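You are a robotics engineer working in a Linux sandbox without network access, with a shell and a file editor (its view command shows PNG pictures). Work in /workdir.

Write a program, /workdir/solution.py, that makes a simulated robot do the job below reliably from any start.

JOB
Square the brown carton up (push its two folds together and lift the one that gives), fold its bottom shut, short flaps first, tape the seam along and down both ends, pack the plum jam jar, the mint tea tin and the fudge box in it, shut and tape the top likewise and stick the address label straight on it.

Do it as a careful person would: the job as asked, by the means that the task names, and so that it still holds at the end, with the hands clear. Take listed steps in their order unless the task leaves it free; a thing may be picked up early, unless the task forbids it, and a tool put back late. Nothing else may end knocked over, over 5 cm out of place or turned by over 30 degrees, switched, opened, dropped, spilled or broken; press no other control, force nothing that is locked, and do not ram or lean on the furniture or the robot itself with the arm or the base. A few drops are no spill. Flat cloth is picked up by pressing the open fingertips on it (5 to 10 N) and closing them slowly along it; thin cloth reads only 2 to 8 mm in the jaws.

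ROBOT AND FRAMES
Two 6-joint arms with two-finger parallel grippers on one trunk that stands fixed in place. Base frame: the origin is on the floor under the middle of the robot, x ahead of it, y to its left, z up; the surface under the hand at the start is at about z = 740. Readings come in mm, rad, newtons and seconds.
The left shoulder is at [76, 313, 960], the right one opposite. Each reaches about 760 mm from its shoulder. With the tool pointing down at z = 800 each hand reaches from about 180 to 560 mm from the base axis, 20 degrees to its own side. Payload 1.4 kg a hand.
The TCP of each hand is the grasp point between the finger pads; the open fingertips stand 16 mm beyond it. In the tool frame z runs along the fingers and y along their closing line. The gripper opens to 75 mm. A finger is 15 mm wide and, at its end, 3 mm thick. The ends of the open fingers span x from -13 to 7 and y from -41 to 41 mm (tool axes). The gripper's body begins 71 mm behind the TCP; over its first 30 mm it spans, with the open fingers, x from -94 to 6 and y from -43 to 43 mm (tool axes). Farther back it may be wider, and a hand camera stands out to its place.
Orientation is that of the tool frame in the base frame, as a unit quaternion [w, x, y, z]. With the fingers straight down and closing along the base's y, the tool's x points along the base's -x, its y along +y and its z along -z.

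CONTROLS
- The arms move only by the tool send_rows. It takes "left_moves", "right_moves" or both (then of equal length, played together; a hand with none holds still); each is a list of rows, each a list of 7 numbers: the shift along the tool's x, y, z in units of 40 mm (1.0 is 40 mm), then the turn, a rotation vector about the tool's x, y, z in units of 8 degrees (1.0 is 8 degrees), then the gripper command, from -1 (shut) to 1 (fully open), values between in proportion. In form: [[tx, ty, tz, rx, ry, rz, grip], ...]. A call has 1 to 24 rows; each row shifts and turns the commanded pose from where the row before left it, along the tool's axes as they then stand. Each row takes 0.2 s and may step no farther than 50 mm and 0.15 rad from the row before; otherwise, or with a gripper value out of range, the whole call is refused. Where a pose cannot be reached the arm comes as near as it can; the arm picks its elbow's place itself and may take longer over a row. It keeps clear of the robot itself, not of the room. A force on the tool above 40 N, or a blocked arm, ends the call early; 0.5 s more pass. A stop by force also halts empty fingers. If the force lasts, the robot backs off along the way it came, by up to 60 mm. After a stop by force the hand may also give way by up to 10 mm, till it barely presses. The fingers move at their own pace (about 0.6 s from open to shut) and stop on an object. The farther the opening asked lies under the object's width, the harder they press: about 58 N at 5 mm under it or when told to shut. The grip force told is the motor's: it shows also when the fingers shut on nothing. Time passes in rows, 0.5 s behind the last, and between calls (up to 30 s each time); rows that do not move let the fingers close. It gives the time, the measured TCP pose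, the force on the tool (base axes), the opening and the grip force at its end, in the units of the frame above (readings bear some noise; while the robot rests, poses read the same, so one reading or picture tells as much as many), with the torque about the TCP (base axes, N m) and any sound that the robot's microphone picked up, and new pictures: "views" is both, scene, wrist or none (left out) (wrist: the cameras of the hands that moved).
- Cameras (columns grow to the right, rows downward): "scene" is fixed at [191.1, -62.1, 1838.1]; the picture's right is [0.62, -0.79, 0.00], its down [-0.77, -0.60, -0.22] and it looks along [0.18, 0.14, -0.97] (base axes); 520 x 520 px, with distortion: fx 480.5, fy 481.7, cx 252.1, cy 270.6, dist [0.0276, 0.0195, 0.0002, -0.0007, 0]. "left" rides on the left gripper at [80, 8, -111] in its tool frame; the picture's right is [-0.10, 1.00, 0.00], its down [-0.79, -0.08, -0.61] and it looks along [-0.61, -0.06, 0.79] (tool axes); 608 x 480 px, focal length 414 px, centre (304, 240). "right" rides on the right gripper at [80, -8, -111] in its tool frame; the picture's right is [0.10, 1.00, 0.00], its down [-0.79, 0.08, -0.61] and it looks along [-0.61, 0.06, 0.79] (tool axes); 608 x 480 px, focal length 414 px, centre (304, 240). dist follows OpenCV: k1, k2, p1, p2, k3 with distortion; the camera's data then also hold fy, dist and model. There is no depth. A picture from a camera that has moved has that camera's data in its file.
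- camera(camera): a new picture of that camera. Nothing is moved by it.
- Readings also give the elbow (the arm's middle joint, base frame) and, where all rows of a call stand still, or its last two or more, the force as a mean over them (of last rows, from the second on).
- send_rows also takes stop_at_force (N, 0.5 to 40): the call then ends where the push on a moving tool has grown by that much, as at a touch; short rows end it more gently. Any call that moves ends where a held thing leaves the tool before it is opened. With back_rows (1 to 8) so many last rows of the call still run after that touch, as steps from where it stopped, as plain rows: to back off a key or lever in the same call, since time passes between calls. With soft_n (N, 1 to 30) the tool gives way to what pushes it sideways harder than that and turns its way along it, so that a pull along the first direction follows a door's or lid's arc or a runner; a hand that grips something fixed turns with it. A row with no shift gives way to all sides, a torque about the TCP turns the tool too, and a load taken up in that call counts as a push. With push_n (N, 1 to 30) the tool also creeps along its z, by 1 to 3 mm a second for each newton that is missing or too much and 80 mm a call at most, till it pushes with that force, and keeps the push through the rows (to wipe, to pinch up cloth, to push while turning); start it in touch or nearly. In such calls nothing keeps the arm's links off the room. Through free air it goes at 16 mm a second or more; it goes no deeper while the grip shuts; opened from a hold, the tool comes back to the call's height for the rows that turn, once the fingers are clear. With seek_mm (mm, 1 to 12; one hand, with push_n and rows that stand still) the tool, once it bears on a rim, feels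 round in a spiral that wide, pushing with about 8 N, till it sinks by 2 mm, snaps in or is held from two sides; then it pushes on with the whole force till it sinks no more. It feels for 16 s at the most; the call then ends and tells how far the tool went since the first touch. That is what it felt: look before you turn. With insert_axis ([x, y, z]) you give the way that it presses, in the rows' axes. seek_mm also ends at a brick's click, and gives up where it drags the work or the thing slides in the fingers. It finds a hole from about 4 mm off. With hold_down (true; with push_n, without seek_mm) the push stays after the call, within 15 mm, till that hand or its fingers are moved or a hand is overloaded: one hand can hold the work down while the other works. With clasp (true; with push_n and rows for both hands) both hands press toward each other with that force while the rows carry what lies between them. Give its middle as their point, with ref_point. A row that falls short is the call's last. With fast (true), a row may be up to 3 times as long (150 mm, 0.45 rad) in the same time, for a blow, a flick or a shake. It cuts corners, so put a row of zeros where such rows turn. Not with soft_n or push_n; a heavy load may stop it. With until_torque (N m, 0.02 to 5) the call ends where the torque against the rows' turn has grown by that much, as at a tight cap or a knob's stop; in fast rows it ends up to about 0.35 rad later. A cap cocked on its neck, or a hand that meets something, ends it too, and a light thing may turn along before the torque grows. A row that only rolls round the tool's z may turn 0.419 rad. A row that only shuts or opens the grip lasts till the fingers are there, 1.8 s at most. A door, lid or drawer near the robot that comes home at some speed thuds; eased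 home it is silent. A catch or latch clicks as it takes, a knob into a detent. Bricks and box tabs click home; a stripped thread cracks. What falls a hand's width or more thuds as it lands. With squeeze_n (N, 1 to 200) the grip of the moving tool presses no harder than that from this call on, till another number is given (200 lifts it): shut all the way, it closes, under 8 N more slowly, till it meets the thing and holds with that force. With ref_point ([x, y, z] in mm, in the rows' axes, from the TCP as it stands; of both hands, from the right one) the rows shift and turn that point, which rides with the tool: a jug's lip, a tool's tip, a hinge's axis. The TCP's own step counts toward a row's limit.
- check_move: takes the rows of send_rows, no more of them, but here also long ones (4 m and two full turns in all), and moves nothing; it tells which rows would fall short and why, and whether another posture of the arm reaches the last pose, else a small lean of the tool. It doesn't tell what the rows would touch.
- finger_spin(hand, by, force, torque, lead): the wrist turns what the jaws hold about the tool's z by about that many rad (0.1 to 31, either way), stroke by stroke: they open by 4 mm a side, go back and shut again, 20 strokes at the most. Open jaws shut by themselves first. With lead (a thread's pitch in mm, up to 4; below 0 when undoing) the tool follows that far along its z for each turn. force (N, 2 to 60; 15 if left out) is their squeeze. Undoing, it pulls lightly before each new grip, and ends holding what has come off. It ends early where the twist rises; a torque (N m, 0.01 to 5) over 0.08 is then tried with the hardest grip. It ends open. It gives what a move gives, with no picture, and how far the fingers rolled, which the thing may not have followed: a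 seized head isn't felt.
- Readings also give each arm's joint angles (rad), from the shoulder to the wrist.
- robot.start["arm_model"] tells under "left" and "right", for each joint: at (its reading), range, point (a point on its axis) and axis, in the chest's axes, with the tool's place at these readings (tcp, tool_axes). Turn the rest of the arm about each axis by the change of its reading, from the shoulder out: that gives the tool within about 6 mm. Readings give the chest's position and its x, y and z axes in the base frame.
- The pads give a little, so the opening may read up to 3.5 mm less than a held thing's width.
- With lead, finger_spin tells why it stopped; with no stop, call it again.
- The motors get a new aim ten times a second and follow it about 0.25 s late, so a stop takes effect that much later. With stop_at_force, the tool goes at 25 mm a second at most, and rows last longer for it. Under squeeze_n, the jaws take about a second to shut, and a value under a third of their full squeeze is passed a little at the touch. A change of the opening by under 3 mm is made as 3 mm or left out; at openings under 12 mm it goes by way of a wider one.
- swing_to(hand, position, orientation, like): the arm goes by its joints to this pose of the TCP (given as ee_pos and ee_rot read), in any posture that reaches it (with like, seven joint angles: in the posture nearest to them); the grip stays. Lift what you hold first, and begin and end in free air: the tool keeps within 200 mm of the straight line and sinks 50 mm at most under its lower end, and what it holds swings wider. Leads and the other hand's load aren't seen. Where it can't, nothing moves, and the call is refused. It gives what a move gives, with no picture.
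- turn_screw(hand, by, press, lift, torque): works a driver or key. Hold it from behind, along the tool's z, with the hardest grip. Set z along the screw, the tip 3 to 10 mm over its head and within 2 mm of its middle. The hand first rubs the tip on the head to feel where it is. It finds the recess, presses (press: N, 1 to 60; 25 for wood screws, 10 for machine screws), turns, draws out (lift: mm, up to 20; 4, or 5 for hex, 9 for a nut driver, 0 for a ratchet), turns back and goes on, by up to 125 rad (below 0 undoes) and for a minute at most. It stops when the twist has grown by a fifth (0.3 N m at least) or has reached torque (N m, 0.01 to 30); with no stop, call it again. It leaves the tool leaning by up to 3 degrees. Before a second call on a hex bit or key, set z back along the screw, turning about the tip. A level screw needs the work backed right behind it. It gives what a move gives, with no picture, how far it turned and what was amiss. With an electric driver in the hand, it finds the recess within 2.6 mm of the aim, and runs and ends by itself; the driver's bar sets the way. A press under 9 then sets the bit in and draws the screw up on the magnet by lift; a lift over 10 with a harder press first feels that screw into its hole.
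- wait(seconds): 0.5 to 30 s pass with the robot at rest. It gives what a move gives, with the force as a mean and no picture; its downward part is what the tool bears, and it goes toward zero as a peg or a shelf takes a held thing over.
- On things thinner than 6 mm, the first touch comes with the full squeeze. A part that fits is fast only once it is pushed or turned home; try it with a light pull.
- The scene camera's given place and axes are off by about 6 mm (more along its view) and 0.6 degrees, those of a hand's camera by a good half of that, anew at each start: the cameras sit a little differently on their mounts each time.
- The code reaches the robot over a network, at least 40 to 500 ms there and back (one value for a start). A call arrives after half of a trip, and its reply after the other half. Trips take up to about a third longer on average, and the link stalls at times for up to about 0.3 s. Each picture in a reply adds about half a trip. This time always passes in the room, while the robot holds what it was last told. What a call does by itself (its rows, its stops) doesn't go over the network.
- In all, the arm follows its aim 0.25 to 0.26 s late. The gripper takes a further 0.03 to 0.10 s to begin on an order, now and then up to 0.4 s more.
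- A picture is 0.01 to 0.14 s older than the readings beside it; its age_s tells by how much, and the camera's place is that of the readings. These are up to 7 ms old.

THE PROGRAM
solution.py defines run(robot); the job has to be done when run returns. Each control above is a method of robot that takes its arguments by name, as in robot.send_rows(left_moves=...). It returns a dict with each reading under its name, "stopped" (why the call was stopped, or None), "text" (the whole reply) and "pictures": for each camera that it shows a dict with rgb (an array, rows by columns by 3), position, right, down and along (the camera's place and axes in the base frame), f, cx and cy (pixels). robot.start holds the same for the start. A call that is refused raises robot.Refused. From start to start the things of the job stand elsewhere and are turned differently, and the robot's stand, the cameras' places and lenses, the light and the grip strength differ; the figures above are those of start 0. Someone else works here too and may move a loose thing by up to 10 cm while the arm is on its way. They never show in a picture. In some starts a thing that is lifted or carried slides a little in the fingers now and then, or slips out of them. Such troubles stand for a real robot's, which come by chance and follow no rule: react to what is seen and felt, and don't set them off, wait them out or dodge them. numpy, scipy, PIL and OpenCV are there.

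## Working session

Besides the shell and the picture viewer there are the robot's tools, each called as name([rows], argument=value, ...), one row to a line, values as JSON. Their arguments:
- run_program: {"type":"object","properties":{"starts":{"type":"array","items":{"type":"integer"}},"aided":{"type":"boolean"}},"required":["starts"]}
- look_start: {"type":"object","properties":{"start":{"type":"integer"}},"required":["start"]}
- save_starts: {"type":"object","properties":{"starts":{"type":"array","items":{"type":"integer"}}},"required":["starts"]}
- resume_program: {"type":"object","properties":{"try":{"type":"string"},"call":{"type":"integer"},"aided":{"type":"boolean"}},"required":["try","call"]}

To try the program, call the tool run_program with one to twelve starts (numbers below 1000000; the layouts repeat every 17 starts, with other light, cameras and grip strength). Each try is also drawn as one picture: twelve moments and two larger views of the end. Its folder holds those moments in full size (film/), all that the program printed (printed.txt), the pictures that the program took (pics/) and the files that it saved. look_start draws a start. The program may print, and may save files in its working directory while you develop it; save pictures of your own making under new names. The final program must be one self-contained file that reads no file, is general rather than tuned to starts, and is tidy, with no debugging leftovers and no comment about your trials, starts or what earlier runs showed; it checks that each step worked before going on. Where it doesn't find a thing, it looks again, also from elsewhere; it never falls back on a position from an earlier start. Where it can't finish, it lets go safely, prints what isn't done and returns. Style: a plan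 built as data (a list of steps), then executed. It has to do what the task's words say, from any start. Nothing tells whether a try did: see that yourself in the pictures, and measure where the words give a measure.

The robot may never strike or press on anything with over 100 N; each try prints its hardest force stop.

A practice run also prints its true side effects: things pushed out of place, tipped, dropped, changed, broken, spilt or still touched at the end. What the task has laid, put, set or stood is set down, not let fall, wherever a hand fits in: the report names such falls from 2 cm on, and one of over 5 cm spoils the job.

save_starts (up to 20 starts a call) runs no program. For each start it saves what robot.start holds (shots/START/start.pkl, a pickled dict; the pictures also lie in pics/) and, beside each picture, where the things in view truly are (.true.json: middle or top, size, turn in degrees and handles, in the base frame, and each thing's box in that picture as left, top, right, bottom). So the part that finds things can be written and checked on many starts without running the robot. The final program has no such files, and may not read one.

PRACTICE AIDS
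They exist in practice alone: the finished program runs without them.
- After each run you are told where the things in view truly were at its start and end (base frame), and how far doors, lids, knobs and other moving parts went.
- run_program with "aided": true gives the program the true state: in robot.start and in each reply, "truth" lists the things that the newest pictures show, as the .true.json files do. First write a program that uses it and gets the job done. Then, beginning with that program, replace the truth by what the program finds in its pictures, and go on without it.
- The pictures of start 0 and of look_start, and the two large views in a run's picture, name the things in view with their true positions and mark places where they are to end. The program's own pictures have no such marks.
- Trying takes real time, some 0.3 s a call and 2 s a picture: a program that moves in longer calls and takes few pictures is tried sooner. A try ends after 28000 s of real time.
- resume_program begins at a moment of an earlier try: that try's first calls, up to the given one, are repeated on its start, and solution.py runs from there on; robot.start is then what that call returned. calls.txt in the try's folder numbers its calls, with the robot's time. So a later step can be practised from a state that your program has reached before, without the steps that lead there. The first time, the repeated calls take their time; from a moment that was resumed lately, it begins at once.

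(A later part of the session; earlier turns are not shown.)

resume_program(try="077_start10", call=579, aided=true)

```text
start 10: the program ran to its end; ended at 1088 s after 16 calls; force stops 0; side effects: none; picture: runs/078_start10/film.png
truly, at the start (base frame, mm): brown carton middle [449.0, 54.0, 742.0], turned -93.0 degrees; plum jam jar middle [568.0, 406.0, 778.0], turned -66.0 degrees; brown carton inside top [404.0, 57.0, 818.0], turned -93.0 degrees; mint tea tin middle [611.0, 310.0, 779.0], turned -66.0 degrees; fudge box middle [513.0, 320.0, 764.0], turned -64.0 degrees; address label middle [485.0, -311.0, 815.0], turned -96.0 degrees; brown carton back bottom flap middle [352.0, -91.0, 751.0], turned to 0.0 degrees (shut 90.0, open 0.0); brown carton back wall middle [441.0, -95.0, 751.0], turned to 178.0 degrees (shut 90.0, open 0.0); brown carton front bottom flap middle [360.0, 59.0, 742.0], turned to 0.0 degrees (shut 90.0, open 0.0); brown carton left bottom flap middle [366.0, 94.0, 748.0], turned to 0.0 degrees (shut 90.0, open 0.0); brown carton left wall middle [451.0, 89.0, 748.0], turned to 2.0 degrees (shut 90.0, open 0.0); brown carton back top flap middle [530.0, -100.0, 751.0], turned to 0.0 degrees (shut 90.0, open 0.0); brown carton front top flap middle [538.0, 50.0, 742.0], turned to 0.0 degrees (shut 90.0, open 0.0); brown carton left top flap middle [536.0, 85.0, 748.0], turned to 0.0 degrees (shut 90.0, open 0.0); label feeder middle [511.0, -314.0, 777.0], turned -96.0 degrees
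truly, at the end (base frame, mm): brown carton middle [467.0, -40.0, 792.0], turned 162.0 degrees; address label middle [485.0, -311.0, 815.0], turned -96.0 degrees; label feeder middle [511.0, -314.0, 777.0], turned -96.0 degrees; blue tape gun middle [471.0, -492.0, 769.0], turned 0.0 degrees; brown carton front top flap middle [479.0, -4.0, 843.0], turned to 90.3 degrees (shut 90.0, open 0.0); brown carton left top flap middle [561.0, 9.0, 839.0], turned to 90.0 degrees (shut 90.0, open 0.0); brown carton right top flap middle [421.0, 56.0, 839.0], turned to 90.0 degrees (shut 90.0, open 0.0); brown carton left wall middle [597.0, -3.0, 792.0], turned to 89.8 degrees (shut 90.0, open 0.0); brown carton right wall middle [385.0, 68.0, 792.0], turned to 89.8 degrees (shut 90.0, open 0.0); brown carton back top flap middle [503.0, 69.0, 843.0], turned to 90.3 degrees (shut 90.0, open 0.0); brown carton back wall middle [515.0, 106.0, 792.0], turned to 90.2 degrees (shut 90.0, open 0.0); gift tray middle [554.0, 339.0, 746.0], turned -66.0 degrees
truly, parts that move: brown carton back bottom flap turns from 90 (shut) to 0 (open) degrees: 0 at the start, 0 to 0 on the way, 0 at the end; brown carton back wall turns from 90 (shut) to 0 (open) degrees: 178 at the start, 90.2 to 178 on the way, 90.2 at the end; brown carton front bottom flap turns from 90 (shut) to 0 (open) degrees: 0 at the start, 0 to 0 on the way, 0 at the end; brown carton left bottom flap turns from 90 (shut) to 0 (open) degrees: 0 at the start, 0 to 89.7 on the way, 89.7 at the end; brown carton left wall turns from 90 (shut) to 0 (open) degrees: 2 at the start, 2 to 89.8 on the way, 89.8 at the end; brown carton back top flap turns from 90 (shut) to 0 (open) degrees: 0 at the start, 0 to 90.3 on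 the way, 90.3 at the end; brown carton front top flap turns from 90 (shut) to 0 (open) degrees: 0 at the start, 0 to 90.3 on the way, 90.3 at the end; brown carton left top flap turns from 90 (shut) to 0 (open) degrees: 0 at the start, 0 to 90 on the way, 90 at the end
```

```bash
cd /workdir; cat src/kin.py src/cam.py src/body.py
```

```text
import contextlib
import itertools
import re

import cv2
import numpy as np
from scipy.optimize import least_squares
from scipy.spatial.transform import Rotation

# ---------------------------------------------------------------- geometry (mm, degrees)

X, Y, Z = np.eye(3)
HANDS = ("left", "right")
OTHER = {"left": "right", "right": "left"}
FINGERS_DOWN = np.diag([-1.0, 1.0, -1.0])


class Failed(Exception):
    """A step could not be done."""


class Blocked(Failed):
    """No free way was found; nothing has moved."""


def vec(*a):
    return np.array(a, float)


def norm(v):
    return np.linalg.norm(v, axis=-1)


def unit(v):
    v = np.asarray(v, float)
    return v / norm(v)[..., None]


def sin(deg):
    return np.sin(np.radians(deg))


def cos(deg):
    return np.cos(np.radians(deg))


def bearing(v):
    return np.degrees(np.arctan2(v[1], v[0]))


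def wrap(deg, period=360.0):
    return (deg + period / 2) % period - period / 2


def about(k, rad):
    """Rotation matrices about the k-th axis."""
    c, s = np.cos(rad), np.sin(rad)
    i, j = (k + 1) % 3, (k + 2) % 3
    R = np.zeros(np.shape(rad) + (3, 3))
    R[..., k, k] = 1
    R[..., i, i] = R[..., j, j] = c
    R[..., i, j], R[..., j, i] = -s, s
    return R


def rx(deg):
    return about(0, np.radians(deg))


def ry(deg):
    return about(1, np.radians(deg))


def rz(deg):
    return about(2, np.radians(deg))


def rotvec(R):
    return np.degrees(Rotation.from_matrix(R).as_rotvec())


def from_rotvec(deg):
    return Rotation.from_rotvec(np.radians(deg)).as_matrix()


def pose(p=(0, 0, 0), R=np.eye(3)):
    p = np.asarray(p, float)
    T = np.zeros(np.broadcast_shapes(p.shape[:-1], R.shape[:-2]) + (4, 4))
    T[..., :3, :3], T[..., :3, 3], T[..., 3, 3] = R, p, 1
    return T


def flat(x, y, yaw=0.0, z=0.0):
    return pose(np.stack(np.broadcast_arrays(x, y, z), -1), rz(yaw))


def inv(T):
    return np.linalg.inv(T)


def apply(T, p):
    return np.asarray(p, float) @ T[:3, :3].T + T[:3, 3]


def shifted(T, d):
    return pose(T[..., :3, 3] + d, T[..., :3, :3])


def blend(A, B, s):
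    return pose(A[:3, 3] * (1 - s) + B[:3, 3] * s,
                A[:3, :3] @ from_rotvec(s * rotvec(A[:3, :3].T @ B[:3, :3])))


def gap(A, B):
    """Distance and angle between two poses."""
    return norm(A[:3, 3] - B[:3, 3]), norm(rotvec(A[:3, :3].T @ B[:3, :3]))


def turned(R):
    return pose((0, 0, 0), R)


def axes_zx(z, x):
    z = unit(z)
    x = unit(x - z * np.sum(x * z, -1, keepdims=True))
    return np.stack([x, np.cross(z, x), z], -1)


def down(yaw=0.0, lean=0.0, roll=0.0):
    """Fingers down; lean swings the tips towards yaw, roll turns the hand about its fingers."""
    return rz(yaw) @ ry(-np.asarray(lean)) @ rz(roll) @ FINGERS_DOWN


def grid(*values):
    """All combinations of the values, one array for each."""
    return np.array(list(itertools.product(*values)), float).T


def nearest(options, wish, scale=1.0):
    return options[np.argsort(norm((options - wish) * scale), kind="stable")]


# ---------------------------------------------------------------- arm model (joints in rad)

SIDE = {"left": -1.0, "right": 1.0}
LOW = vec(-2.583, -1.536, 0.035, -1.536, 0.035, -2.059)
HIGH = vec(3.019, 2.059, 3.054, 1.536, 3.107, 2.059)
STIFFNESS = vec(80, 80, 80, 10, 10, 10)
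UPPER, FORE, FORE_UP, WRIST, REACH, CRANK = 264.0, 245.0, 60.0, 74.0, 166.3, 44.0
TOOL_AT_ZERO = np.column_stack([-Z, Y, X])
BASE_SHIFT = {hand: np.zeros(3) for hand in HANDS}  # set by the calibration


def arm_base(hand):
    return vec(60.0, -300.0 * SIDE[hand], 960.0) + BASE_SHIFT[hand]


def chain(hand, q):
    """Tool pose, a point on each joint's axis, and each axis."""
    s, q = SIDE[hand], np.moveaxis(q, -1, 0)
    R1 = about(2, s * q[0])
    shoulder = arm_base(hand) + R1 @ (20.0 * X)
    elbow = shoulder + R1 @ about(1, q[1]) @ (UPPER * Z)
    pitch = q[1] + q[2] - np.pi / 2
    wrist = elbow + R1 @ about(1, pitch) @ vec(FORE, 0, FORE_UP)
    R4 = R1 @ about(1, pitch + q[3])
    centre = wrist + R4 @ (WRIST * X)
    R = R4 @ about(2, -s * (q[4] - np.pi / 2)) @ about(0, s * q[5]) @ TOOL_AT_ZERO
    across = R1[..., 1]
    points = np.stack([0 * centre + arm_base(hand), shoulder, elbow, wrist, centre, centre], -2)
    axes = np.stack([s * R1[..., 2], across, across, across, -s * R4[..., 2], s * R[..., 2]], -2)
    return pose(centre + R @ vec(CRANK, 0, REACH), R), points, axes


def fk(hand, q):
    return chain(hand, q)[0]


def ik(hand, T):
    """Joint angles of the elbow-up posture; beyond reach the elbow comes out straight."""
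    s, R = SIDE[hand], T[..., :3, :3]
    w = T[..., :3, 3] - R @ vec(CRANK, 0, REACH) - arm_base(hand)
    a = np.arctan2(w[..., 1], w[..., 0])
    M = about(2, -a) @ R @ TOOL_AT_ZERO.T
    pitch = np.arctan2(-M[..., 2, 0], M[..., 0, 0])
    pitch = pitch + 2 * np.pi * (pitch < -np.pi / 2)
    r = norm(w[..., :2]) - 20.0 - WRIST * np.cos(pitch)
    h = w[..., 2] + WRIST * np.sin(pitch)
    d, fore = np.hypot(r, h), np.hypot(FORE, FORE_UP)
    q2 = np.arctan2(r, h) - np.arccos(np.clip((UPPER**2 + d * d - fore**2) / (2 * UPPER * d), -1, 1))
    q3 = np.arccos(np.clip((d * d - UPPER**2 - fore**2) / (2 * UPPER * fore), -1, 1)) + np.arctan2(FORE_UP, FORE)
    return np.stack([s * a, q2, q3, pitch - q2 - q3 + np.pi / 2,
                     np.pi / 2 - s * np.arcsin(np.clip(M[..., 1, 0], -1, 1)),
                     s * np.arctan2(-M[..., 1, 2], M[..., 1, 1])], -1)


def margin(q):
    """How far the joints stand inside their ranges and the arm's stretch."""
    return np.minimum(np.minimum(q - LOW, HIGH - q).min(-1), q[..., 2] - 0.45)


def torques(hand, q, force, point):
    _, p, a = chain(hand, q)
    lever = (np.asarray(point)[..., None, :] - p) / 1000.0
    return np.sum(a * np.cross(lever, np.asarray(force)[..., None, :]), -1)


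def give(hand, T, direction):
    """By how many mm the fingertips yield to a newton."""
    return 1000 * np.sum(torques(hand, ik(hand, T), direction, T[..., :3, 3]) ** 2 / STIFFNESS, -1)


def loaded(hand, T, force, point=(-3.0, 0.0, 16.0)):
    """The aim with which the soft arm stands at T while it exerts force at a point of the tool."""
    q = ik(hand, T)
    return fk(hand, q + torques(hand, q, force, T[..., :3, :3] @ point + T[..., :3, 3]) / STIFFNESS)

# ---------------------------------------------------------------- cameras


JAW_OUTLINE = ((8, 18, 3), (-12, 18, 3), (8, -52, 24), (-96, -52, 24))


class View:
    """One picture with the camera that took it."""

    def __init__(self, pic):
        self.rgb = np.asarray(pic["rgb"])
        self.K = np.array([[pic["f"], 0, pic["cx"]], [0, pic.get("fy", pic["f"]), pic["cy"]], [0, 0, 1.0]])
        self.dist = np.array(pic.get("dist", np.zeros(5)), float)
        u, _, vt = np.linalg.svd(np.column_stack([pic["right"], pic["down"], pic["along"]]))
        self.T = pose(pic["position"], u @ vt)
        self.hand, self.covers = None, []

    def free_mask(self, pad=4.0):
        """255 where the hand's own gripper does not show."""
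        mask = np.full(self.rgb.shape[:2], 255, np.uint8)
        if not self.hand:
            return mask
        for s in (1, -1):
            corners = [(x, s * (self.opening / 2 + y), z) for x, z, thick in JAW_OUTLINE for y in (-pad, thick + pad)]
            c = apply(inv(self.held), corners) + vec(0, -pad, 0)
            px = c[:, :2] / c[:, 2:] * self.K[0, 0] + self.K[:2, 2]
            cv2.fillConvexPoly(mask, cv2.convexHull(px.astype(np.int32)), 0)
        mask[-105:] = 0
        return mask

    def project(self, pts):
        c = apply(inv(self.T), pts)
        z = np.maximum(c[..., 2], 1.0)
        x, y = c[..., 0] / z, c[..., 1] / z
        k1, k2, p1, p2, k3 = self.dist
        r2 = np.minimum(x * x + y * y, 1.5)
        g = 1 + r2 * (k1 + r2 * (k2 + r2 * k3))
        xd = x * g + 2 * p1 * x * y + p2 * (r2 + 2 * x * x)
        yd = y * g + p1 * (r2 + 2 * y * y) + 2 * p2 * x * y
        return np.stack([self.K[0, 0] * xd + self.K[0, 2] - 0.5, self.K[1, 1] * yd + self.K[1, 2] - 0.5], -1)

    def rays(self, px):
        px = np.asarray(px, float)
        n = cv2.undistortPoints((px + 0.5).reshape(-1, 1, 2), self.K, self.dist).reshape(px.shape)
        return np.concatenate([n, np.ones(px.shape[:-1] + (1,))], -1) @ self.T[:3, :3].T

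    def on_level(self, px, z):
        d = self.rays(px)
        return self.T[:3, 3] + d * ((z - self.T[2, 3]) / d[..., 2])[..., None]

    def sample(self, pts, img=None, border=0):
        px = self.project(pts).astype(np.float32)
        return cv2.remap(self.rgb if img is None else img, px[..., 0], px[..., 1], cv2.INTER_LINEAR,
                         borderValue=border)

# ---------------------------------------------------------------- shapes and clearance

TABLE = 740.0
OPEN = 75.0
TIP = vec(-3.0, 0.0, 16.0)
TOE = vec(5.0, 0.0, 15.0)  # the corner of the fingers' ends on the camera's side
FINGERTIP = np.array([  # x, y beyond the pad, z, radius
    [-10, 1.5, 13, 3], [4, 1.5, 13, 3], [-15, 3, 4, 4], [-6, 3, 4, 4], [3, 3, 4, 4]], float)
FINGER = np.array([
    [-22, 5, -7, 6], [-11, 5, -7, 6], [1, 5, -7, 6], [-33, 8, -21, 8], [-17, 8, -21, 8], [-1, 8, -21, 8],
    [-50, 10, -37, 10], [-27, 10, -37, 10], [-3, 10, -37, 10], [-86, 12, -54, 13], [-60, 12, -54, 13],
    [-33, 12, -54, 13], [-6, 12, -54, 13], [3, 20, -54, 5], [3, 15, -38, 4]], float)
PALM = np.array([[x, y, -72, 15] for x in (-83, -46, -9) for y in (-31, 0, 31)]
                + [[x, y, -62, 6] for x in (-90, 2) for y in (-39, 39)] + [[-84, 0, -94, 16], [-44, 0, -105, 31], [-44, 0, -135, 31], [-44, 0, -168, 31]]
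                + [[x, 0, -118, 7] for x in (0, 20, 40, 60)] + [[85, 0, -116, 18]], float)
N_TIP, N_FINGER = 2 * len(FINGERTIP), 2 * (len(FINGERTIP) + len(FINGER))
LINK_RADII = vec(38, 36, 30, 36, 36, 32, 32, 34, 38, 42, 48, 40, 40, 50, 50)
NOTHING = np.zeros((0, 4))


YAW, LEAN, TWIST = grid(range(-180, 180, 15), range(0, 91, 10), range(-180, 180, 20))
YAW, LEAN, TWIST = (a[(LEAN > 0) | (YAW == 0)] for a in (YAW, LEAN, TWIST))
ATTITUDES = down(YAW, LEAN, TWIST - YAW)


def tip_at(p, R):
    """The tool pose that puts the middle of the fingers' ends at p."""
    return pose(np.asarray(p, float) - R @ TIP, R)


def overhang(normal, R):
    """How far the corners of the shut fingers' ends stand out against a surface's normal."""
    return np.sum(np.abs(np.sum(R * normal[..., None], -2)) * vec(9, 3, 0), -1, keepdims=True)


def touch_at(p, normal, R):
    """The tool pose in which the shut fingers' ends just touch a surface at p."""
    return tip_at(p + normal * overhang(normal, R), R)


def toes(p, towards, slant, lean, side):
    """Poses with the toe at p, the fingers' flat slanting towards a direction, and the fingers leaning across it."""
    R = axes_zx(towards * sin(slant)[:, None] - Z * cos(slant)[:, None], side[:, None] * np.cross(Z, towards)) @ ry(-lean)
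    return pose(p - R @ TOE, R)


def hand_balls(opening):
    jaws = [(part + vec(0, opening / 2, 0, 0)) * vec(1, s, 1, 1) for part in (FINGERTIP, FINGER) for s in (1, -1)]
    return np.vstack(jaws + [PALM])


def placed(T, balls):
    p = balls[:, :3] @ np.swapaxes(T[..., :3, :3], -1, -2) + T[..., None, :3, 3]
    return np.concatenate([p, np.broadcast_to(balls[:, 3:], p.shape[:-1] + (1,))], -1)


def body(hand, q, opening, load=NOTHING):
    """Spheres round the fingertips, the fingers, the hand, the arm and the load, in this order."""
    T, p, a = chain(hand, q)
    p, a = np.moveaxis(p, -2, 0), np.moveaxis(a, -2, 0)
    ahead = -SIDE[hand] * a[4]
    pts = [p[4] + ahead * 50, p[4] + ahead * 72, (p[3] + p[4]) / 2, p[3] + a[3] * 15, p[3] - a[3] * 15]
    pts += [p[3] + (p[2] - p[3]) * s for s in (0.15, 0.32, 0.5, 0.7, 0.85, 1.0)]
    pts += [p[2] + (p[1] - p[2]) * s for s in (0.3, 0.6, 1.0)] + [p[0] - 40 * Z]
    pts = np.stack(pts, -2)
    links = np.concatenate([pts, np.broadcast_to(LINK_RADII[:, None], pts.shape[:-1] + (1,))], -1)
    return np.concatenate([placed(T, hand_balls(opening)), links, placed(T, load)], -2)


def bulky(balls):
    """The robot keeps its arms' links farther from each other than they need to be."""
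    return balls + np.where(balls[..., 3:] < 30, 4, 28) * vec(0, 0, 0, 1)


class Box:
    def __init__(self, T, size):
        self.T, self.half = T, np.asarray(size, float) / 2

    def distance(self, balls):
        d = np.abs((balls[..., :3] - self.T[:3, 3]) @ self.T[:3, :3]) - self.half
        return (norm(np.maximum(d, 0)) + np.minimum(d.max(-1), 0) - balls[..., 3]).min(-1)

    def hides(self, points, eye):
        start, d = apply(inv(self.T), points), (eye - points) @ self.T[:3, :3] + 1e-9
        near, far = np.sort([(-self.half - start) / d, (self.half - start) / d], 0)
        return np.maximum(near.max(-1), 3 / norm(d)) < np.minimum(far.min(-1), 1)


class Cylinder(Box):
    def distance(self, balls):
        p = (balls[..., :3] - self.T[:3, 3]) @ self.T[:3, :3]
        d = np.stack([norm(p[..., :2]), np.abs(p[..., 2])], -1) - self.half[1:]
        return (norm(np.maximum(d, 0)) + np.minimum(d.max(-1), 0) - balls[..., 3]).min(-1)


class Balls:
    def __init__(self, balls):
        self.balls = balls

    def distance(self, balls):
        a, b = balls[..., :3], self.balls[:, :3]
        squared = np.sum(a * a, -1)[..., None] + np.sum(b * b, -1) - 2 * a @ b.T
        return ((np.sqrt(np.maximum(squared, 0)) - self.balls[:, 3]).min(-1) - balls[..., 3]).min(-1)

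    def hides(self, points, eye):
        d, centres = unit(points - eye), self.balls[:, :3] - eye
        depth = np.clip(d @ centres.T, 0, norm(points - eye)[:, None] - 3)
        return (norm(centres - depth[..., None] * d[:, None]) < self.balls[:, 3]).any(-1)


class Chest(Box):
    """The plate that carries the arms; their own mounts do not count against it."""

    def __init__(self):
        super().__init__(pose((59, 0, 860)), (238, 840, 72))

    def distance(self, balls):
        return super().distance(balls + (balls[..., 3:] == LINK_RADII[-1]) * vec(0, 0, 500, 0))


def standing(T, size, foot=TABLE):
    """A box that stands where T does."""
    return Box(pose((T[0, 3], T[1, 3], foot + size[2] / 2), T[:3, :3]), size)


def clearance(balls, shapes):
    return np.min([s.distance(balls) for s in shapes] + [np.full(balls.shape[:-2], 999.0)], 0)


LATTICE = grid(np.linspace(-1, 1, 7), (-1, 1), np.linspace(-1, 1, 4)).T
CHEST = Chest()
TABLETOP = Box(pose((500, 0, TABLE - 100)), (3000, 3000, 200))


# ---------------------------------------------------------------- paths

def between(a, b, step=0.04):
    return np.linspace(a, b, int(np.abs(b - a).max() / step) + 2)


def find_path(start, goal, room, rng):
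    """Joint waypoints from start to goal; room tells for postures how much clearance they have to spare."""
    ends = np.minimum(room(np.array([start, goal])), 0) - 1.5

    def free(a, b):
        q = between(a, b)
        allowed = [slack * np.clip(1.5 - np.abs(q - end).max(1) / 0.25, 0, 1) for end, slack in zip((start, goal), ends)]
        return np.all(room(q) >= np.minimum(*allowed))

    trees = [[(start, None)], [(goal, None)]]
    path = [start, goal] if free(start, goal) else None
    for n in range(2500):
        if path:
            break
        grown, far = trees[n % 2], trees[1 - n % 2]
        aim = start + (goal - start) * rng.random() + rng.normal(0, 0.25 + n / 1500, 6) - vec(0, 0.2, 0.1, 0, 0, 0)
        near = min(grown, key=lambda node: norm(node[0] - aim))
        aim = near[0] + (aim - near[0]) * min(1, rng.uniform(0.15, 0.9) / norm(aim - near[0]))
        aim = np.clip(aim, np.maximum(LOW, vec(-9, -9, 0.5, -9, -9, -9)) + 0.12, HIGH - 0.12)
        if not free(near[0], aim):
            continue
        grown.append((aim, near))
        meet = min(far, key=lambda node: norm(node[0] - aim))
        if free(aim, meet[0]):
            halves = [[], []]
            for half, node in zip(halves, (grown[-1], meet)[::-1 if n % 2 else 1]):
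                while node:
                    half.append(node[0])
                    node = node[1]
            path = halves[0][::-1] + halves[1]
    if not path:
        raise Blocked("no free way for the arm")
    short = [path[0]]
    while len(path) > 1:
        path = path[next((k for k in range(len(path) - 1, 1, -1) if free(path[0], path[k])), 1):]
        short.append(path[0])
    return short
```

```bash
cd /workdir; cat src/arm.py
```

```text
# ---------------------------------------------------------------- moving the arms

FRICTION_LAG = np.radians([0.25, 0.55, 0.54, 0.45, 0.42, 0.32])
ROWS_PER_CALL = 24
CAMERA_PLACE = vec(80, 0, -111)
SIGHT_ANGLE = 21.0
PARKED = vec(-0.42, -0.41, 2.02, 1.15, 0.81, -1.05)
UNLOADED = 0.0, np.zeros(3)


class Arm:
    """One arm. Its aim and pose are true ones; its command is in terms of the motors' readings."""

    def __init__(self, hand, reply):
        self.hand = hand
        self.offset = np.zeros(6)
        self.mount = np.eye(4)
        self.trim = np.zeros(6)
        self.opening = OPEN
        self.holds, self.load, self.weight = False, NOTHING, UNLOADED
        self.read(reply)
        self.halt()

    def read(self, reply):
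        self.reading = np.array(reply[self.hand + "_joint angles"])[[0, 1, 3, 4, 5, 6]]
        self.width = reply[self.hand + "_grip_width"]

    def halt(self):
        """After a stop the command is about where the arm stands."""
        self.command, self.aim, self.unsure = fk(self.hand, self.reading), self.pose, True
        self.heading = np.zeros(6)

    def recalibrate(self, offset, mount, shift):
        aim, command = ik(self.hand, self.aim) - self.offset, ik(self.hand, self.command)
        self.offset, self.mount, BASE_SHIFT[self.hand] = offset, mount, shift
        self.aim, self.command = fk(self.hand, aim + offset), fk(self.hand, command)

    @property
    def q(self):
        return self.reading + self.offset

    @property
    def pose(self):
        return fk(self.hand, self.q)

    @property
    def tip(self):
        return apply(self.pose, TIP)

    def balls(self):
        return body(self.hand, self.q, self.width, self.load)

    def effort(self, point=TIP):
        """The force that the arm exerts at a point of the tool, from how far it trails its aim."""
        arms = np.array([torques(self.hand, self.q, f, apply(self.pose, point)) for f in np.eye(3)]).T
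        weight = 1 / (STIFFNESS * FRICTION_LAG)
        lag = ik(self.hand, self.aim) - self.q
        return np.linalg.lstsq(arms * weight[:, None], lag * STIFFNESS * weight, rcond=None)[0]

    def weigh(self):
        weight, middle = self.weight
        self.weight = weight + np.clip(self.effort(middle)[2], -weight / 2, weight / 2), middle

    def learn(self, share):
        """In free air, take a share of what the joints fall short into the coming commands."""
        short = ik(self.hand, self.aim) - self.q
        if np.abs(short).max() < 0.06:
            self.trim = np.clip(self.trim + share * short, -0.06, 0.06)

    def rows(self, aims, openings):
        """The rows that lead through the aims, leaning against the joints' friction."""
        rows = []
        for T, self.opening in zip(aims, openings):
            q = ik(self.hand, T)
            self.heading = np.clip(self.heading + (q - ik(self.hand, self.aim)) / 0.0015, -1, 1)
            sag = torques(self.hand, q, self.weight[0] * Z, apply(T, self.weight[1])) / STIFFNESS
            order = q - self.offset + self.heading * FRICTION_LAG + self.trim + sag
            command = fk(self.hand, np.clip(order, LOW + 0.01, HIGH - 0.01))
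            command = blend(self.command, command, 1 / max(*(gap(self.command, command) / vec(49, 8.5)), 1))
            D = inv(self.command) @ command
            rows.append([*(D[:3, 3] / 40).tolist(), *(rotvec(D[:3, :3]) / 8).tolist(), 2 * self.opening / OPEN - 1])
            self.command, self.aim = command, T
        return rows


class Body:
    """Both arms, the cameras, and what is known to stand in the way."""

    def __init__(self, robot):
        self.robot = robot
        self.arms = {h: Arm(h, robot.start) for h in HANDS}
        self.things = {"table": [TABLETOP]}
        self.rng = np.random.default_rng(0)
        self.worth = 0.0

    def call(self, name, **args):
        reply = getattr(self.robot, name)(**args)
        if "left_joint angles" in reply:
            for arm in self.arms.values():
                arm.read(reply)
        return reply

    def shapes(self, but=()):
        return [CHEST] + [s for name, parts in self.things.items() if name not in but for s in parts]

    def move(self, step=25.0, turn=6.0, hold=0, opening=None, ramp=False, squeeze=None, **paths):
        """Lead one hand or both straight through their poses; with ramp the opening changes in step with them."""
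        paths = {h: np.reshape(p, (-1, 4, 4)) for h, p in paths.items()}
        aims = {h: [self.arms[h].aim] for h in paths}
        for k in range(len(next(iter(paths.values())))):
            n = int(max(np.max(gap(aims[h][-1], paths[h][k]) / vec(step, turn)) for h in paths) - 1e-3) + 1
            for h in paths:
                aims[h] += [blend(aims[h][-1], paths[h][k], i / n) for i in range(1, n + 1)]
        openings = {}
        for h in paths:
            shares = np.minimum(np.arange(1, len(aims[h]) + hold) / (len(aims[h]) - 1 if ramp else 1), 1)
            openings[h] = self.arms[h].opening + shares * (0 if opening is None else opening - self.arms[h].opening)
            aims[h] = aims[h][1:] + aims[h][-1:] * hold
            if margin(ik(h, np.array(aims[h]))).min() < -0.1:
                raise Failed(f"the {h} arm cannot reach")
        extra = {"squeeze_n": squeeze} if squeeze else {}
        done = 0
        while done < len(aims[h]):
            rows = {h + "_moves": self.arms[h].rows(aims[h][done:done + ROWS_PER_CALL], openings[h][done:].tolist()) for h in paths}
            reply, played = self.call("send_rows", **rows, **extra), ROWS_PER_CALL
            if reply["stopped"] or opening is None and "out of reach" in reply["text"]:
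                for h in paths:
                    self.arms[h].halt()
                brushed = re.search(r"row (\d+).*left the tool", reply["stopped"] or "")
                if not brushed or any(self.arms[h].holds for h in paths):
                    raise Failed(reply["stopped"] or "the arm fell short of its way")
                played = int(brushed[1])
            done += played

    def grasp(self, hand, narrowest, widest, what, away, squeeze=200):
        """Shut the hand on a thing of a known width; having missed it, open and go away."""
        arm, opening = self.arms[hand], self.arms[hand].opening
        if not narrowest < self.grip(hand, 0, squeeze) < widest:
            self.release(hand, opening, away)
            raise Failed(f"the fingers missed {what}")
        arm.holds = True

    def grip(self, hand, opening, squeeze=200):
        arm, before = self.arms[hand], np.inf
        self.move(opening=opening, squeeze=squeeze, hold=1, **{hand: arm.aim})
        while squeeze < 200 and arm.width < before - 1:
            before = arm.width
            self.call("wait", seconds=0.5)
        return arm.width

    def release(self, hand, opening, *away):
        """Open the hand and withdraw it. Opening under load shifts the command, so it is set anew afterwards."""
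        arm = self.arms[hand]
        arm.holds, arm.load, arm.weight = False, NOTHING, UNLOADED
        self.move(hold=1, **{hand: arm.aim})
        self.grip(hand, opening)
        self.move(step=20, **{hand: away})
        self.swing(hand, ik(hand, arm.aim))

    def ease(self, **goals):
        """In free air, go in stages, each of which makes up for what the one before fell short."""
        starts = {h: self.arms[h].aim for h in goals}
        for share in (0.45, 0.75, 1):
            self.move(step=10, hold=1, **{h: blend(starts[h], T, share) for h, T in goals.items()})
            for h in goals:
                self.arms[h].learn(0.7)

    def swing(self, hand, q):
        """Go by the joints, which also makes the command exactly known."""
        arm = self.arms[hand]
        order = np.clip(q - arm.offset, LOW + 0.05, HIGH - 0.05)
        T = fk(hand, order)
        self.call("swing_to", hand=hand, position=(T[:3, 3] - BASE_SHIFT[hand]).tolist(),
                  like=np.insert(order, 2, 0).tolist(),
                  orientation=np.roll(Rotation.from_matrix(T[:3, :3]).as_quat(), 1).tolist())
        arm.command, arm.aim, arm.unsure = T, fk(hand, order + arm.offset), False

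    def room(self, hand, q, opening, but=(), touching=(), holding=(), load=None, other=None, near=(), avoid=()):
        """The clearance of postures from the things, the other arm and the shapes to avoid.

        The fingers may be holding some things, and their tips touching some things and the shapes in near.
        """
        balls = body(hand, q, opening, self.arms[hand].load if load is None else load)
        shapes = [*self.shapes((*but, *touching, *holding)), *avoid]
        arms = [] if "arm" in but else [Balls(bulky(self.arms[OTHER[hand]].balls() if other is None else other))]
        lean = balls[..., N_TIP:, :].copy()
        lean[..., :N_FINGER - N_TIP, 3] -= 9
        return np.min([clearance(balls, shapes), clearance(bulky(balls), arms),
                       clearance(lean, [*near, *(s for n in touching for s in self.things[n])]),
                       clearance(balls[..., N_FINGER:, :], [s for n in holding for s in self.things[n]])], 0)

    def travel(self, hand, T, opening=None, but=(), step=40.0):
        """Go to a pose by a free way."""
        arm = self.arms[hand]
        widths = {arm.width, arm.width if opening is None else opening}
        start = ik(hand, arm.aim)
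        path = find_path(start, ik(hand, T),
                         lambda q: np.min([self.room(hand, q, w, but) for w in widths], 0) - 18, self.rng)
        q = np.vstack([between(a, b, 0.02)[1:] for a, b in zip(path, path[1:])])
        poses, aims = fk(hand, q), [arm.aim]
        for A, B in zip(poses, poses[1:]):
            if np.max(gap(aims[-1], B) / vec(step, step / 6)) > 1:
                aims.append(A)
        self.move(step=42, turn=7, hold=1, opening=opening, **{hand: aims[1:] + [T]})
        if not arm.unsure:
            arm.learn(0.6)
        elif self.room(hand, arm.q, arm.width) > 15:
            self.swing(hand, ik(hand, T))

    def look(self, hand):
        """A picture of a hand's camera, placed where the camera truly is."""
        arm = self.arms[hand]
        view = View(self.call("camera", camera=hand)["pictures"][hand])
        view.hand, view.reading, view.opening = hand, arm.reading, arm.width
        view.held = inv(shifted(fk(hand, arm.reading), -BASE_SHIFT[hand])) @ view.T
        view.T = arm.pose @ view.held @ arm.mount
        view.covers = [Balls(self.arms[OTHER[hand]].balls() + vec(0, 0, 0, 5))]
        return view

    def choose(self, hand, paths, opening, cost=0.0, want=15.0, also=None, avoid=None, **how):
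        """Of the paths (options by poses) the one that the arm does with most to spare, and its worth.

        The worth is 0 less the cost where there is plenty of reach and room, and under -5 where either is lacking.
        For each pose, also may list shapes that only the fingertips are to touch, and avoid those that nothing is to.
        """
        q = ik(hand, paths)
        reach = margin(q - self.arms[hand].offset).min(-1)
        hope = np.minimum(reach, 0.3) / 0.3 - 1 - cost - 10 * (reach < 0.09)
        order, best = np.argsort(-hope), (None, -5.01)
        for part in np.array_split(order, len(order) // 250 + 1):
            worth = hope[part]
            for k in np.argsort(np.arange(q.shape[1])[::-1] % 3, kind="stable"):
                part, worth = part[worth > best[1]], worth[worth > best[1]]
                if len(part):
                    room = self.room(hand, q[part, k], opening, near=also[k] if also else (), avoid=avoid[k] if avoid else (), **how)
                    worth = np.minimum(worth, hope[part] + 2 * np.minimum(room, want) / want - 2 - 5 * (room < 0))
            if len(part):
                best = max(best, (part[worth.argmax()], worth.max()), key=lambda option: option[1])
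        return best

    def best(self, hand, paths, *args, **how):
        k, worth = self.choose(hand, paths, *args, **how) if len(paths) else (None, -9)
        if worth < -5:
            raise Failed(f"no room or reach for the {hand} hand")
        self.worth += worth
        return paths[k]

    def best_of(self, plan, options, enough=None):
        """Of the plans that can be made for the options (or of the first so many), the one with most to spare."""
        before, rated = self.worth, []
        for option in options:
            self.worth = before
            with contextlib.suppress(Failed):
                made = plan(*option)
                rated.append((self.worth, made))
            if len(rated) == enough:
                break
        if not rated:
            raise Failed("no room or reach for the hands")
        self.worth, made = max(rated, key=lambda option: option[0])
        return made

    def best_place(self, places, plan, enough=12):
        return self.best_of(lambda *place: (plan(vec(*place)), vec(*place)), places, enough)[1]

    def feel_down(self, **poses):
        """Set the fingertips down from above their poses; gives the poses at the height where they landed."""
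        self.ease(**{h: shifted(T, 8 * Z) for h, T in poses.items()})
        self.move(step=4, hold=1, **{h: [T, loaded(h, shifted(T, -2 * Z), -2.5 * Z, TOE)] for h, T in poses.items()})
        return {h: shifted(T, Z * (apply(self.arms[h].pose, TOE) - apply(T, TOE))) for h, T in poses.items()}

    def look_at(self, hand, target, distance, yaw=None, dip=55.0, roll=0.0, opening=OPEN, but=()):
        """A picture of the target from about that far, looking along yaw and down by dip."""
        if yaw is None:
            yaw = bearing(target - arm_base(hand))
        far, turn, tilt, twist = grid((0.85, 1, 1.2), range(-60, 61, 15), range(-24, 25, 12), range(-60, 61, 30))
        R = down(yaw + turn, 90 - dip - tilt, roll + twist) @ ry(SIGHT_ANGLE)
        sight = down(yaw + turn, 90 - dip - tilt)[:, :, 2]
        eye = target - sight * (distance * far)[:, None]
        poses = pose(eye - R @ CAMERA_PLACE, R)
        line = np.linspace(eye, target, 8, axis=1)[:, :-1]
        hidden = Balls(self.arms[OTHER[hand]].balls()).distance(np.concatenate([line, line[..., :1] * 0 + 50], -1)) < 0
        cost = np.abs(turn) / 90 + np.abs(tilt) / 50 + np.abs(twist) / 100 + 2 * np.abs(far - 1) + 2 * hidden
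        T, = self.best(hand, poses[:, None], opening, cost, want=35, but=but)
        self.travel(hand, T, opening, but)
        return self.look(hand)

    def park(self, hand):
        """Take a hand out of the way, to where its camera still sees the work."""
        self.travel(hand, fk(hand, PARKED))

    def reach(self, poses, opening):
        """Bring both hands to their poses, first the one whose way is free."""
        openings = opening if isinstance(opening, dict) else dict.fromkeys(poses, opening)
        try:
            for hand, T in poses.items():
                self.travel(hand, T, openings[hand])
        except Blocked:
            self.park(list(poses)[-1])
            for hand, T in poses.items():
                self.travel(hand, T, openings[hand])

    def need_room(self, boxes, spare, but=()):
        points = np.vstack([apply(b.T, LATTICE * b.half) for b in boxes])
        room = clearance(np.c_[points, np.zeros(len(points))], self.shapes(("table", "carton", *but)))
        if room < spare:
            raise Failed("no room for the carton")
        self.worth += min(room, 40) / 40 - 1

    def need_table(self, *points):
        if min(cv2.pointPolygonTest(self.table, (p[0], p[1]), True) for p in points) < 12:
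            raise Failed("too near the table's edge")
```

```bash
cd /workdir; tools/o; ls runs/078_start10/pics | head -30; cat src/tape.py src/gun.py; cat tools/mont.py
```

```text
{'name': 'address label', 'centre': [485.0, -311.0, 815.0], 'size': [76.0, 114.0, 0.0], 'yaw': -96.0, 'tilt': 0, 'foot_top_z': [814.0, 816.0]}
{'name': 'label feeder', 'centre': [511.0, -314.0, 777.0], 'size': [120.0, 118.0, 75.0], 'yaw': -96.0, 'tilt': 0, 'foot_top_z': [740.0, 815.0]}
636_right.json
636_right.png
639_right.json
639_right.png
641_right.json
641_right.png
643_right.json
643_right.png
645_right.json
645_right.png
647_right.json
647_right.png
649_right.json
649_right.png
653_right.json
653_right.png

# ---------------------------------------------------------------- taping

# The roller's way: along the seam, over it, the handle's slope, and the push along the seam and upward.
# It goes round the corners through the air, where under pressure the soft arm would throw it off.
UP_FIRST_END = np.array([(-143, -50, 78, 0, 0), (-128, -50, 78, 0, 0), (-124, -50, 78, 7, 0), (-124, -14, 78, 7, 0.7),
                         (-128, -8, 78, 0.3, 0.5)])
ONTO_TOP = np.array([(-130, 17, 78, 0, 0.5), (-100, 17, 78, 0.7, 0.3), (-98, 12.5, 78, 1, 0), (-96, 12.5, 78, 1.2, -6),
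                     (-56, 12.5, 78, 1, -6)])
ALONG_TOP = np.array([(14, 12.5, 60, 0.8, -6), (79, 12.5, 42, 0.8, -6)])
OFF_TOP = np.array([(94, 12.5, 34, 0.8, -5), (107, 12.5, 34, 0.6, -3.5), (108, 12.5, 34, 0.5, 0), (140, 14, 34, 0.5, 0),
                    (140, -21, 34, 0, -0.7), (125, -21, 34, 0, -0.7)])
DOWN_LAST_END = np.array([(125, -23, 34, -5, -1.2), (125, -50, 34, -5, -1.8)])
CUT = np.array([(125, -52, 46, -5, -1.5), (125, -52, 60, -5, -1.5), (130, -52, 60, 0, -0.5), (150, -48, 60, 0, 0)])


def seam_of(carton):
    """The frame on the shut flaps whose x runs along the seam, the way the tape is drawn: towards the robot."""
    T = carton.T @ pose((HALF_DEPTH[0] + BOARD) * Z)
    return T if T[:2, 0] @ (T[:2, 3] - arm_base("right")[:2] * (1, 0.5)) < 0 else T @ turned(rz(180))


def gun_way(job, seam, keys):
    """The right hand's poses for a stretch of the roller's way, and the aims that give its push."""
    poses = gun_at(seam, *keys.T[:3]) @ inv(job.gun_in_hand)
    pushes = keys[:, 3:] @ seam[:3, (0, 2)].T
    return poses, loaded("right", poses, pushes, apply(job.gun_in_hand, ROLLER))


def gun_bulk(job, seam, *stretches):
    poses = np.vstack(gun_way(job, seam, np.vstack(stretches)))
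    return body("right", ik("right", poses), 22, placed(job.gun_in_hand, GUN_BALLS)).reshape(-1, 4)


def plan_hold_shut(job, carton):
    """The left hand's way down onto both long flaps, a fingertip on each."""
    seam = seam_of(carton)
    along, lean, tilt, side = grid(range(30, 81, 10), range(-40, 61, 10), (-8, 0, 8), (0, 180))
    R = seam[:3, :3] @ rx(tilt) @ ry(lean) @ rz(side) @ FINGERS_DOWN
    paths = shifted(touch_at(apply(seam, along[:, None] * X), Z, R)[:, None], np.outer((110, 62, 0), Z))
    cost = abs(tilt) / 16 + np.maximum(give("left", paths[:, 2], Z) - 4, 0) / 3 + along / 150
    return job.best("left", paths, 66, cost, want=25, other=gun_bulk(job, seam, UP_FIRST_END[:3:2], ONTO_TOP[::4]), but=("carton",))


def plan_steadying(job, carton):
    """The left hand's way down onto the taped top, behind the gun."""
    seam = seam_of(carton)
    along, n = grid(range(-80, 21, 20), np.flatnonzero(LEAN <= 60))
    R = ATTITUDES[n.astype(int)]
    paths = shifted(touch_at(apply(seam, along[:, None] * X), Z, R)[:, None], np.outer((45, 0), Z))
    cost = np.maximum(give("left", paths[:, 1], Z) - 5, 0) / 2 + along / 300 + 0.3
    return job.best("left", paths, 0, cost, want=25, touching=("carton",),
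                    other=gun_bulk(job, seam, ALONG_TOP[1:], OFF_TOP[3:4], DOWN_LAST_END[1:], CUT[1:2]))


def plan_taping(job, carton):
    poses, aims = gun_way(job, seam_of(carton), np.vstack([UP_FIRST_END, ONTO_TOP, ALONG_TOP, OFF_TOP, DOWN_LAST_END, CUT]))
    job.best("right", poses[None], 22, want=25, but=("arm", "carton", "gun"), load=placed(job.gun_in_hand, GUN_BALLS))
    job.best("right", aims[None], 22, but=("arm", *job.things), want=1e-3, load=NOTHING)
    return plan_hold_shut(job, carton), plan_steadying(job, carton)


def tape_seam(job):
    """Run the gun up one end, along the seam and down the other end, while the left hand holds the carton."""
    seam = seam_of(job.carton)
    hold, steady = plan_taping(job, job.carton)

    def roll(keys):
        job.move(step=7, turn=4, hold=1, right=gun_way(job, seam, keys)[1])
        G = job.arms["right"].pose @ job.gun_in_hand
        print(job.robot.n,keys[-1],'at',apply(inv(seam),apply(G,ROLLER)),'F',job.arms["right"].effort(apply(job.gun_in_hand,ROLLER))@seam[:3,:3])

    def brace(T, push):
        job.move(step=6, left=loaded("left", T, push * seam[:3, 0] - 13 * Z))

    job.travel("left", hold[0], 72)
    job.ease(left=hold[1])
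    job.move(step=7, hold=1, opening=30, ramp=True, left=loaded("left", hold[2], -12 * Z))
    start = gun_way(job, seam, UP_FIRST_END)[0][0]
    job.travel("right", shifted(start, -18 * seam[:3, 0]))
    job.ease(right=start)
    job.arms["right"].weigh()
    true_gun_in_hand(job)
    held = job.arms["left"].pose
    brace(held, -3)
    roll(UP_FIRST_END[:3])
    roll(UP_FIRST_END[3:])
    brace(held, 0)
    roll(ONTO_TOP)
    job.move(step=10, left=shifted(held, 50 * Z))
    job.carton = folded(job.carton, {0: 90, 2: 90})
    job.things["carton"] = job.carton.shapes()
    job.park("left")
    roll(ALONG_TOP)
    job.travel("left", steady[0], 0)
    job.move(step=8, left=steady[1])
    brace(steady[1], 1.5)
    roll(OFF_TOP)
    roll(DOWN_LAST_END)
    roll(CUT)
    job.move(step=10, left=[loaded("left", steady[1], -3 * Z), steady[0]])

# ---------------------------------------------------------------- the tape gun

# The gun's frame: origin in the handle's middle, x towards the roll, y to its upper side, z up as it lies.
ROLL, ROLLER = vec(119.5, 22.5, 0), vec(229, -41.5, 0)
ROLL_RADIUS, ROLLER_RADIUS, GUN_LEVEL = 55.0, 12.5, TABLE + 29
GUN_WEIGHT, GUN_MIDDLE = 4.0, vec(110, 0, -5)
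GUN_BALLS = np.array([(x, 0, 0, 14) for x in range(-48, 60, 20)]
                     + [(*(ROLL + p), 15) for z in (-14, 14) for p in circle(40, z, 10)]
                     + [(*(ROLLER + (x, y, z)), 12) for x, y in ((0, 0), (-8, 18), (-35, 12), (-65, 16)) for z in (-17, 17)])
TAPING_GRASP = pose((38, 0, -6), down(0, 10, 180))
SHIFTING_GRASPS = pose((22, 0, -4), down(0, np.arange(20, 51, 10)))


def lying_gun(place):
    return flat(*place, GUN_LEVEL)


def pick_and_place(starts, ends, lift):
    """Hand poses for moving a thing: before the grasp, at it, lifted, over the goal, at it, and withdrawn."""
    return np.stack([starts @ pose(-60 * Z), starts, shifted(starts, lift * Z), shifted(ends, lift * Z), ends,
                     ends @ pose(-60 * Z)], -3)


def plan_gun_shift(job, start, goal):
    A, B = lying_gun(start), lying_gun(goal)
    way = np.vstack([placed(blend(A, B, s), GUN_BALLS) for s in np.linspace(0.25, 1, 4)])
    if clearance(way, job.shapes(("gun", "table"))) < 12:
        raise Failed("no room for the tape gun")
    job.need_table(*apply(B, [ROLL + 30 * X, ROLL - 50 * Y, ROLL - 50 * X, ROLLER]))
    return job.best("right", pick_and_place(A @ SHIFTING_GRASPS, B @ SHIFTING_GRASPS, 14), 55, but=("gun", "arm"), touching=("table",))


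def plan_gun_grasp(job, place):
    T = lying_gun(place) @ TAPING_GRASP
    return job.best("right", np.array([[T @ pose(-60 * Z), T, shifted(T, 110 * Z)]]), 55, but=("gun", "arm"), touching=("table",))


def gun_spot(job, home):
    """A place near the gun's own where it can be taken the other way round, as taping needs."""
    dx, dy, yaw = grid(range(-60, 101, 20), range(-120, 61, 20), range(20, 91, 10))
    spots = home + np.c_[dx, dy, yaw]
    grasps = lying_gun(spots.T) @ TAPING_GRASP
    cost = norm((spots - home) * (1, 1, 2)) / 400 - np.minimum(margin(ik("right", grasps)), 0.3) / 0.15
    return job.best_place(spots[np.argsort(cost)][:300], lambda spot: (plan_gun_grasp(job, spot), plan_gun_shift(job, home, spot)), 6)


def take_handle(job, above, T):
    job.travel("right", above, 55)
    job.ease(right=T)
    job.grasp("right", 15, 27, "the tape gun's handle", above)
    job.arms["right"].weight = GUN_WEIGHT, apply(inv(T) @ lying_gun(job.gun), GUN_MIDDLE)


def leave_handle(job, T, place):
    job.move(step=8, hold=1, right=T)
    job.release("right", 55, T @ pose(-60 * Z))
    job.gun, job.things["gun"] = place, [Balls(placed(lying_gun(place), GUN_BALLS))]


def shift_gun(job, goal):
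    path = plan_gun_shift(job, job.gun, goal)
    take_handle(job, *path[:2])
    job.move(step=12, turn=5, right=path[2:4])
    leave_handle(job, path[4], goal)


def take_gun(job):
    path = plan_gun_grasp(job, job.gun)
    take_handle(job, *path[:2])
    del job.things["gun"]
    job.gun_in_hand = inv(TAPING_GRASP)
    job.arms["right"].load = placed(job.gun_in_hand, GUN_BALLS)
    job.move(step=15, hold=1, right=path[2])
    job.arms["right"].weigh()


def put_gun_down(job):
    T = lying_gun(job.gun) @ inv(job.gun_in_hand)
    job.travel("right", shifted(T, 70 * Z))
    job.ease(right=shifted(T, 12 * Z))
    leave_handle(job, T, job.gun)


def gun_at(seam, x, z, steep):
    """The gun with its roller at x along the seam and z over it, and its handle raised by steep."""
    R = ry(-np.asarray(steep, float)) @ np.column_stack([-X, Z, Y])
    return seam @ pose(np.stack(np.broadcast_arrays(x, 0, z), -1) - R @ ROLLER, R)
#!/usr/bin/env python3
# mont.py out cols scale files...
import sys,cv2,numpy as np,os
out,cols,sc=sys.argv[1],int(sys.argv[2]),float(sys.argv[3])
ims=[]
for f in sys.argv[4:]:
    im=cv2.imread(f)
    if 'left' in f or 'right' in f: im=im[::-1,::-1].copy()
    im=cv2.resize(im,None,fx=sc,fy=sc,interpolation=cv2.INTER_AREA if sc<1 else cv2.INTER_CUBIC)
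    cv2.putText(im,os.path.basename(f)[:-4],(4,14),0,0.5,(0,255,255),1,cv2.LINE_AA)
    ims.append(im)
H=max(i.shape[0] for i in ims);W=max(i.shape[1] for i in ims)
rows=(len(ims)+cols-1)//cols
M=np.zeros((rows*H,cols*W,3),np.uint8)
for k,im in enumerate(ims):
    r,c=divmod(k,cols);M[r*H:r*H+im.shape[0],c*W:c*W+im.shape[1]]=im
cv2.imwrite(out,M)
```

```bash
cd /workdir; tools/mont.py pics/m.png 3 0.9 runs/078_start10/pics/6{39,41,43,45,47,49}_right.png; ls runs/078_start10/ runs/078_start10/film
```

```text
runs/078_start10/:
calls.txt
film
film.png
log.pkl
out.txt
pics
printed.txt
solution.py
trace.txt

runs/078_start10/film:
00_881s.png
01_881s.png
02_929s.png
03_929s.png
04_979s.png
05_979s.png
06_1031s.png
07_1031s.png
08_1085s.png
09_1085s.png
10_1088s.png
11_1088s.png
```

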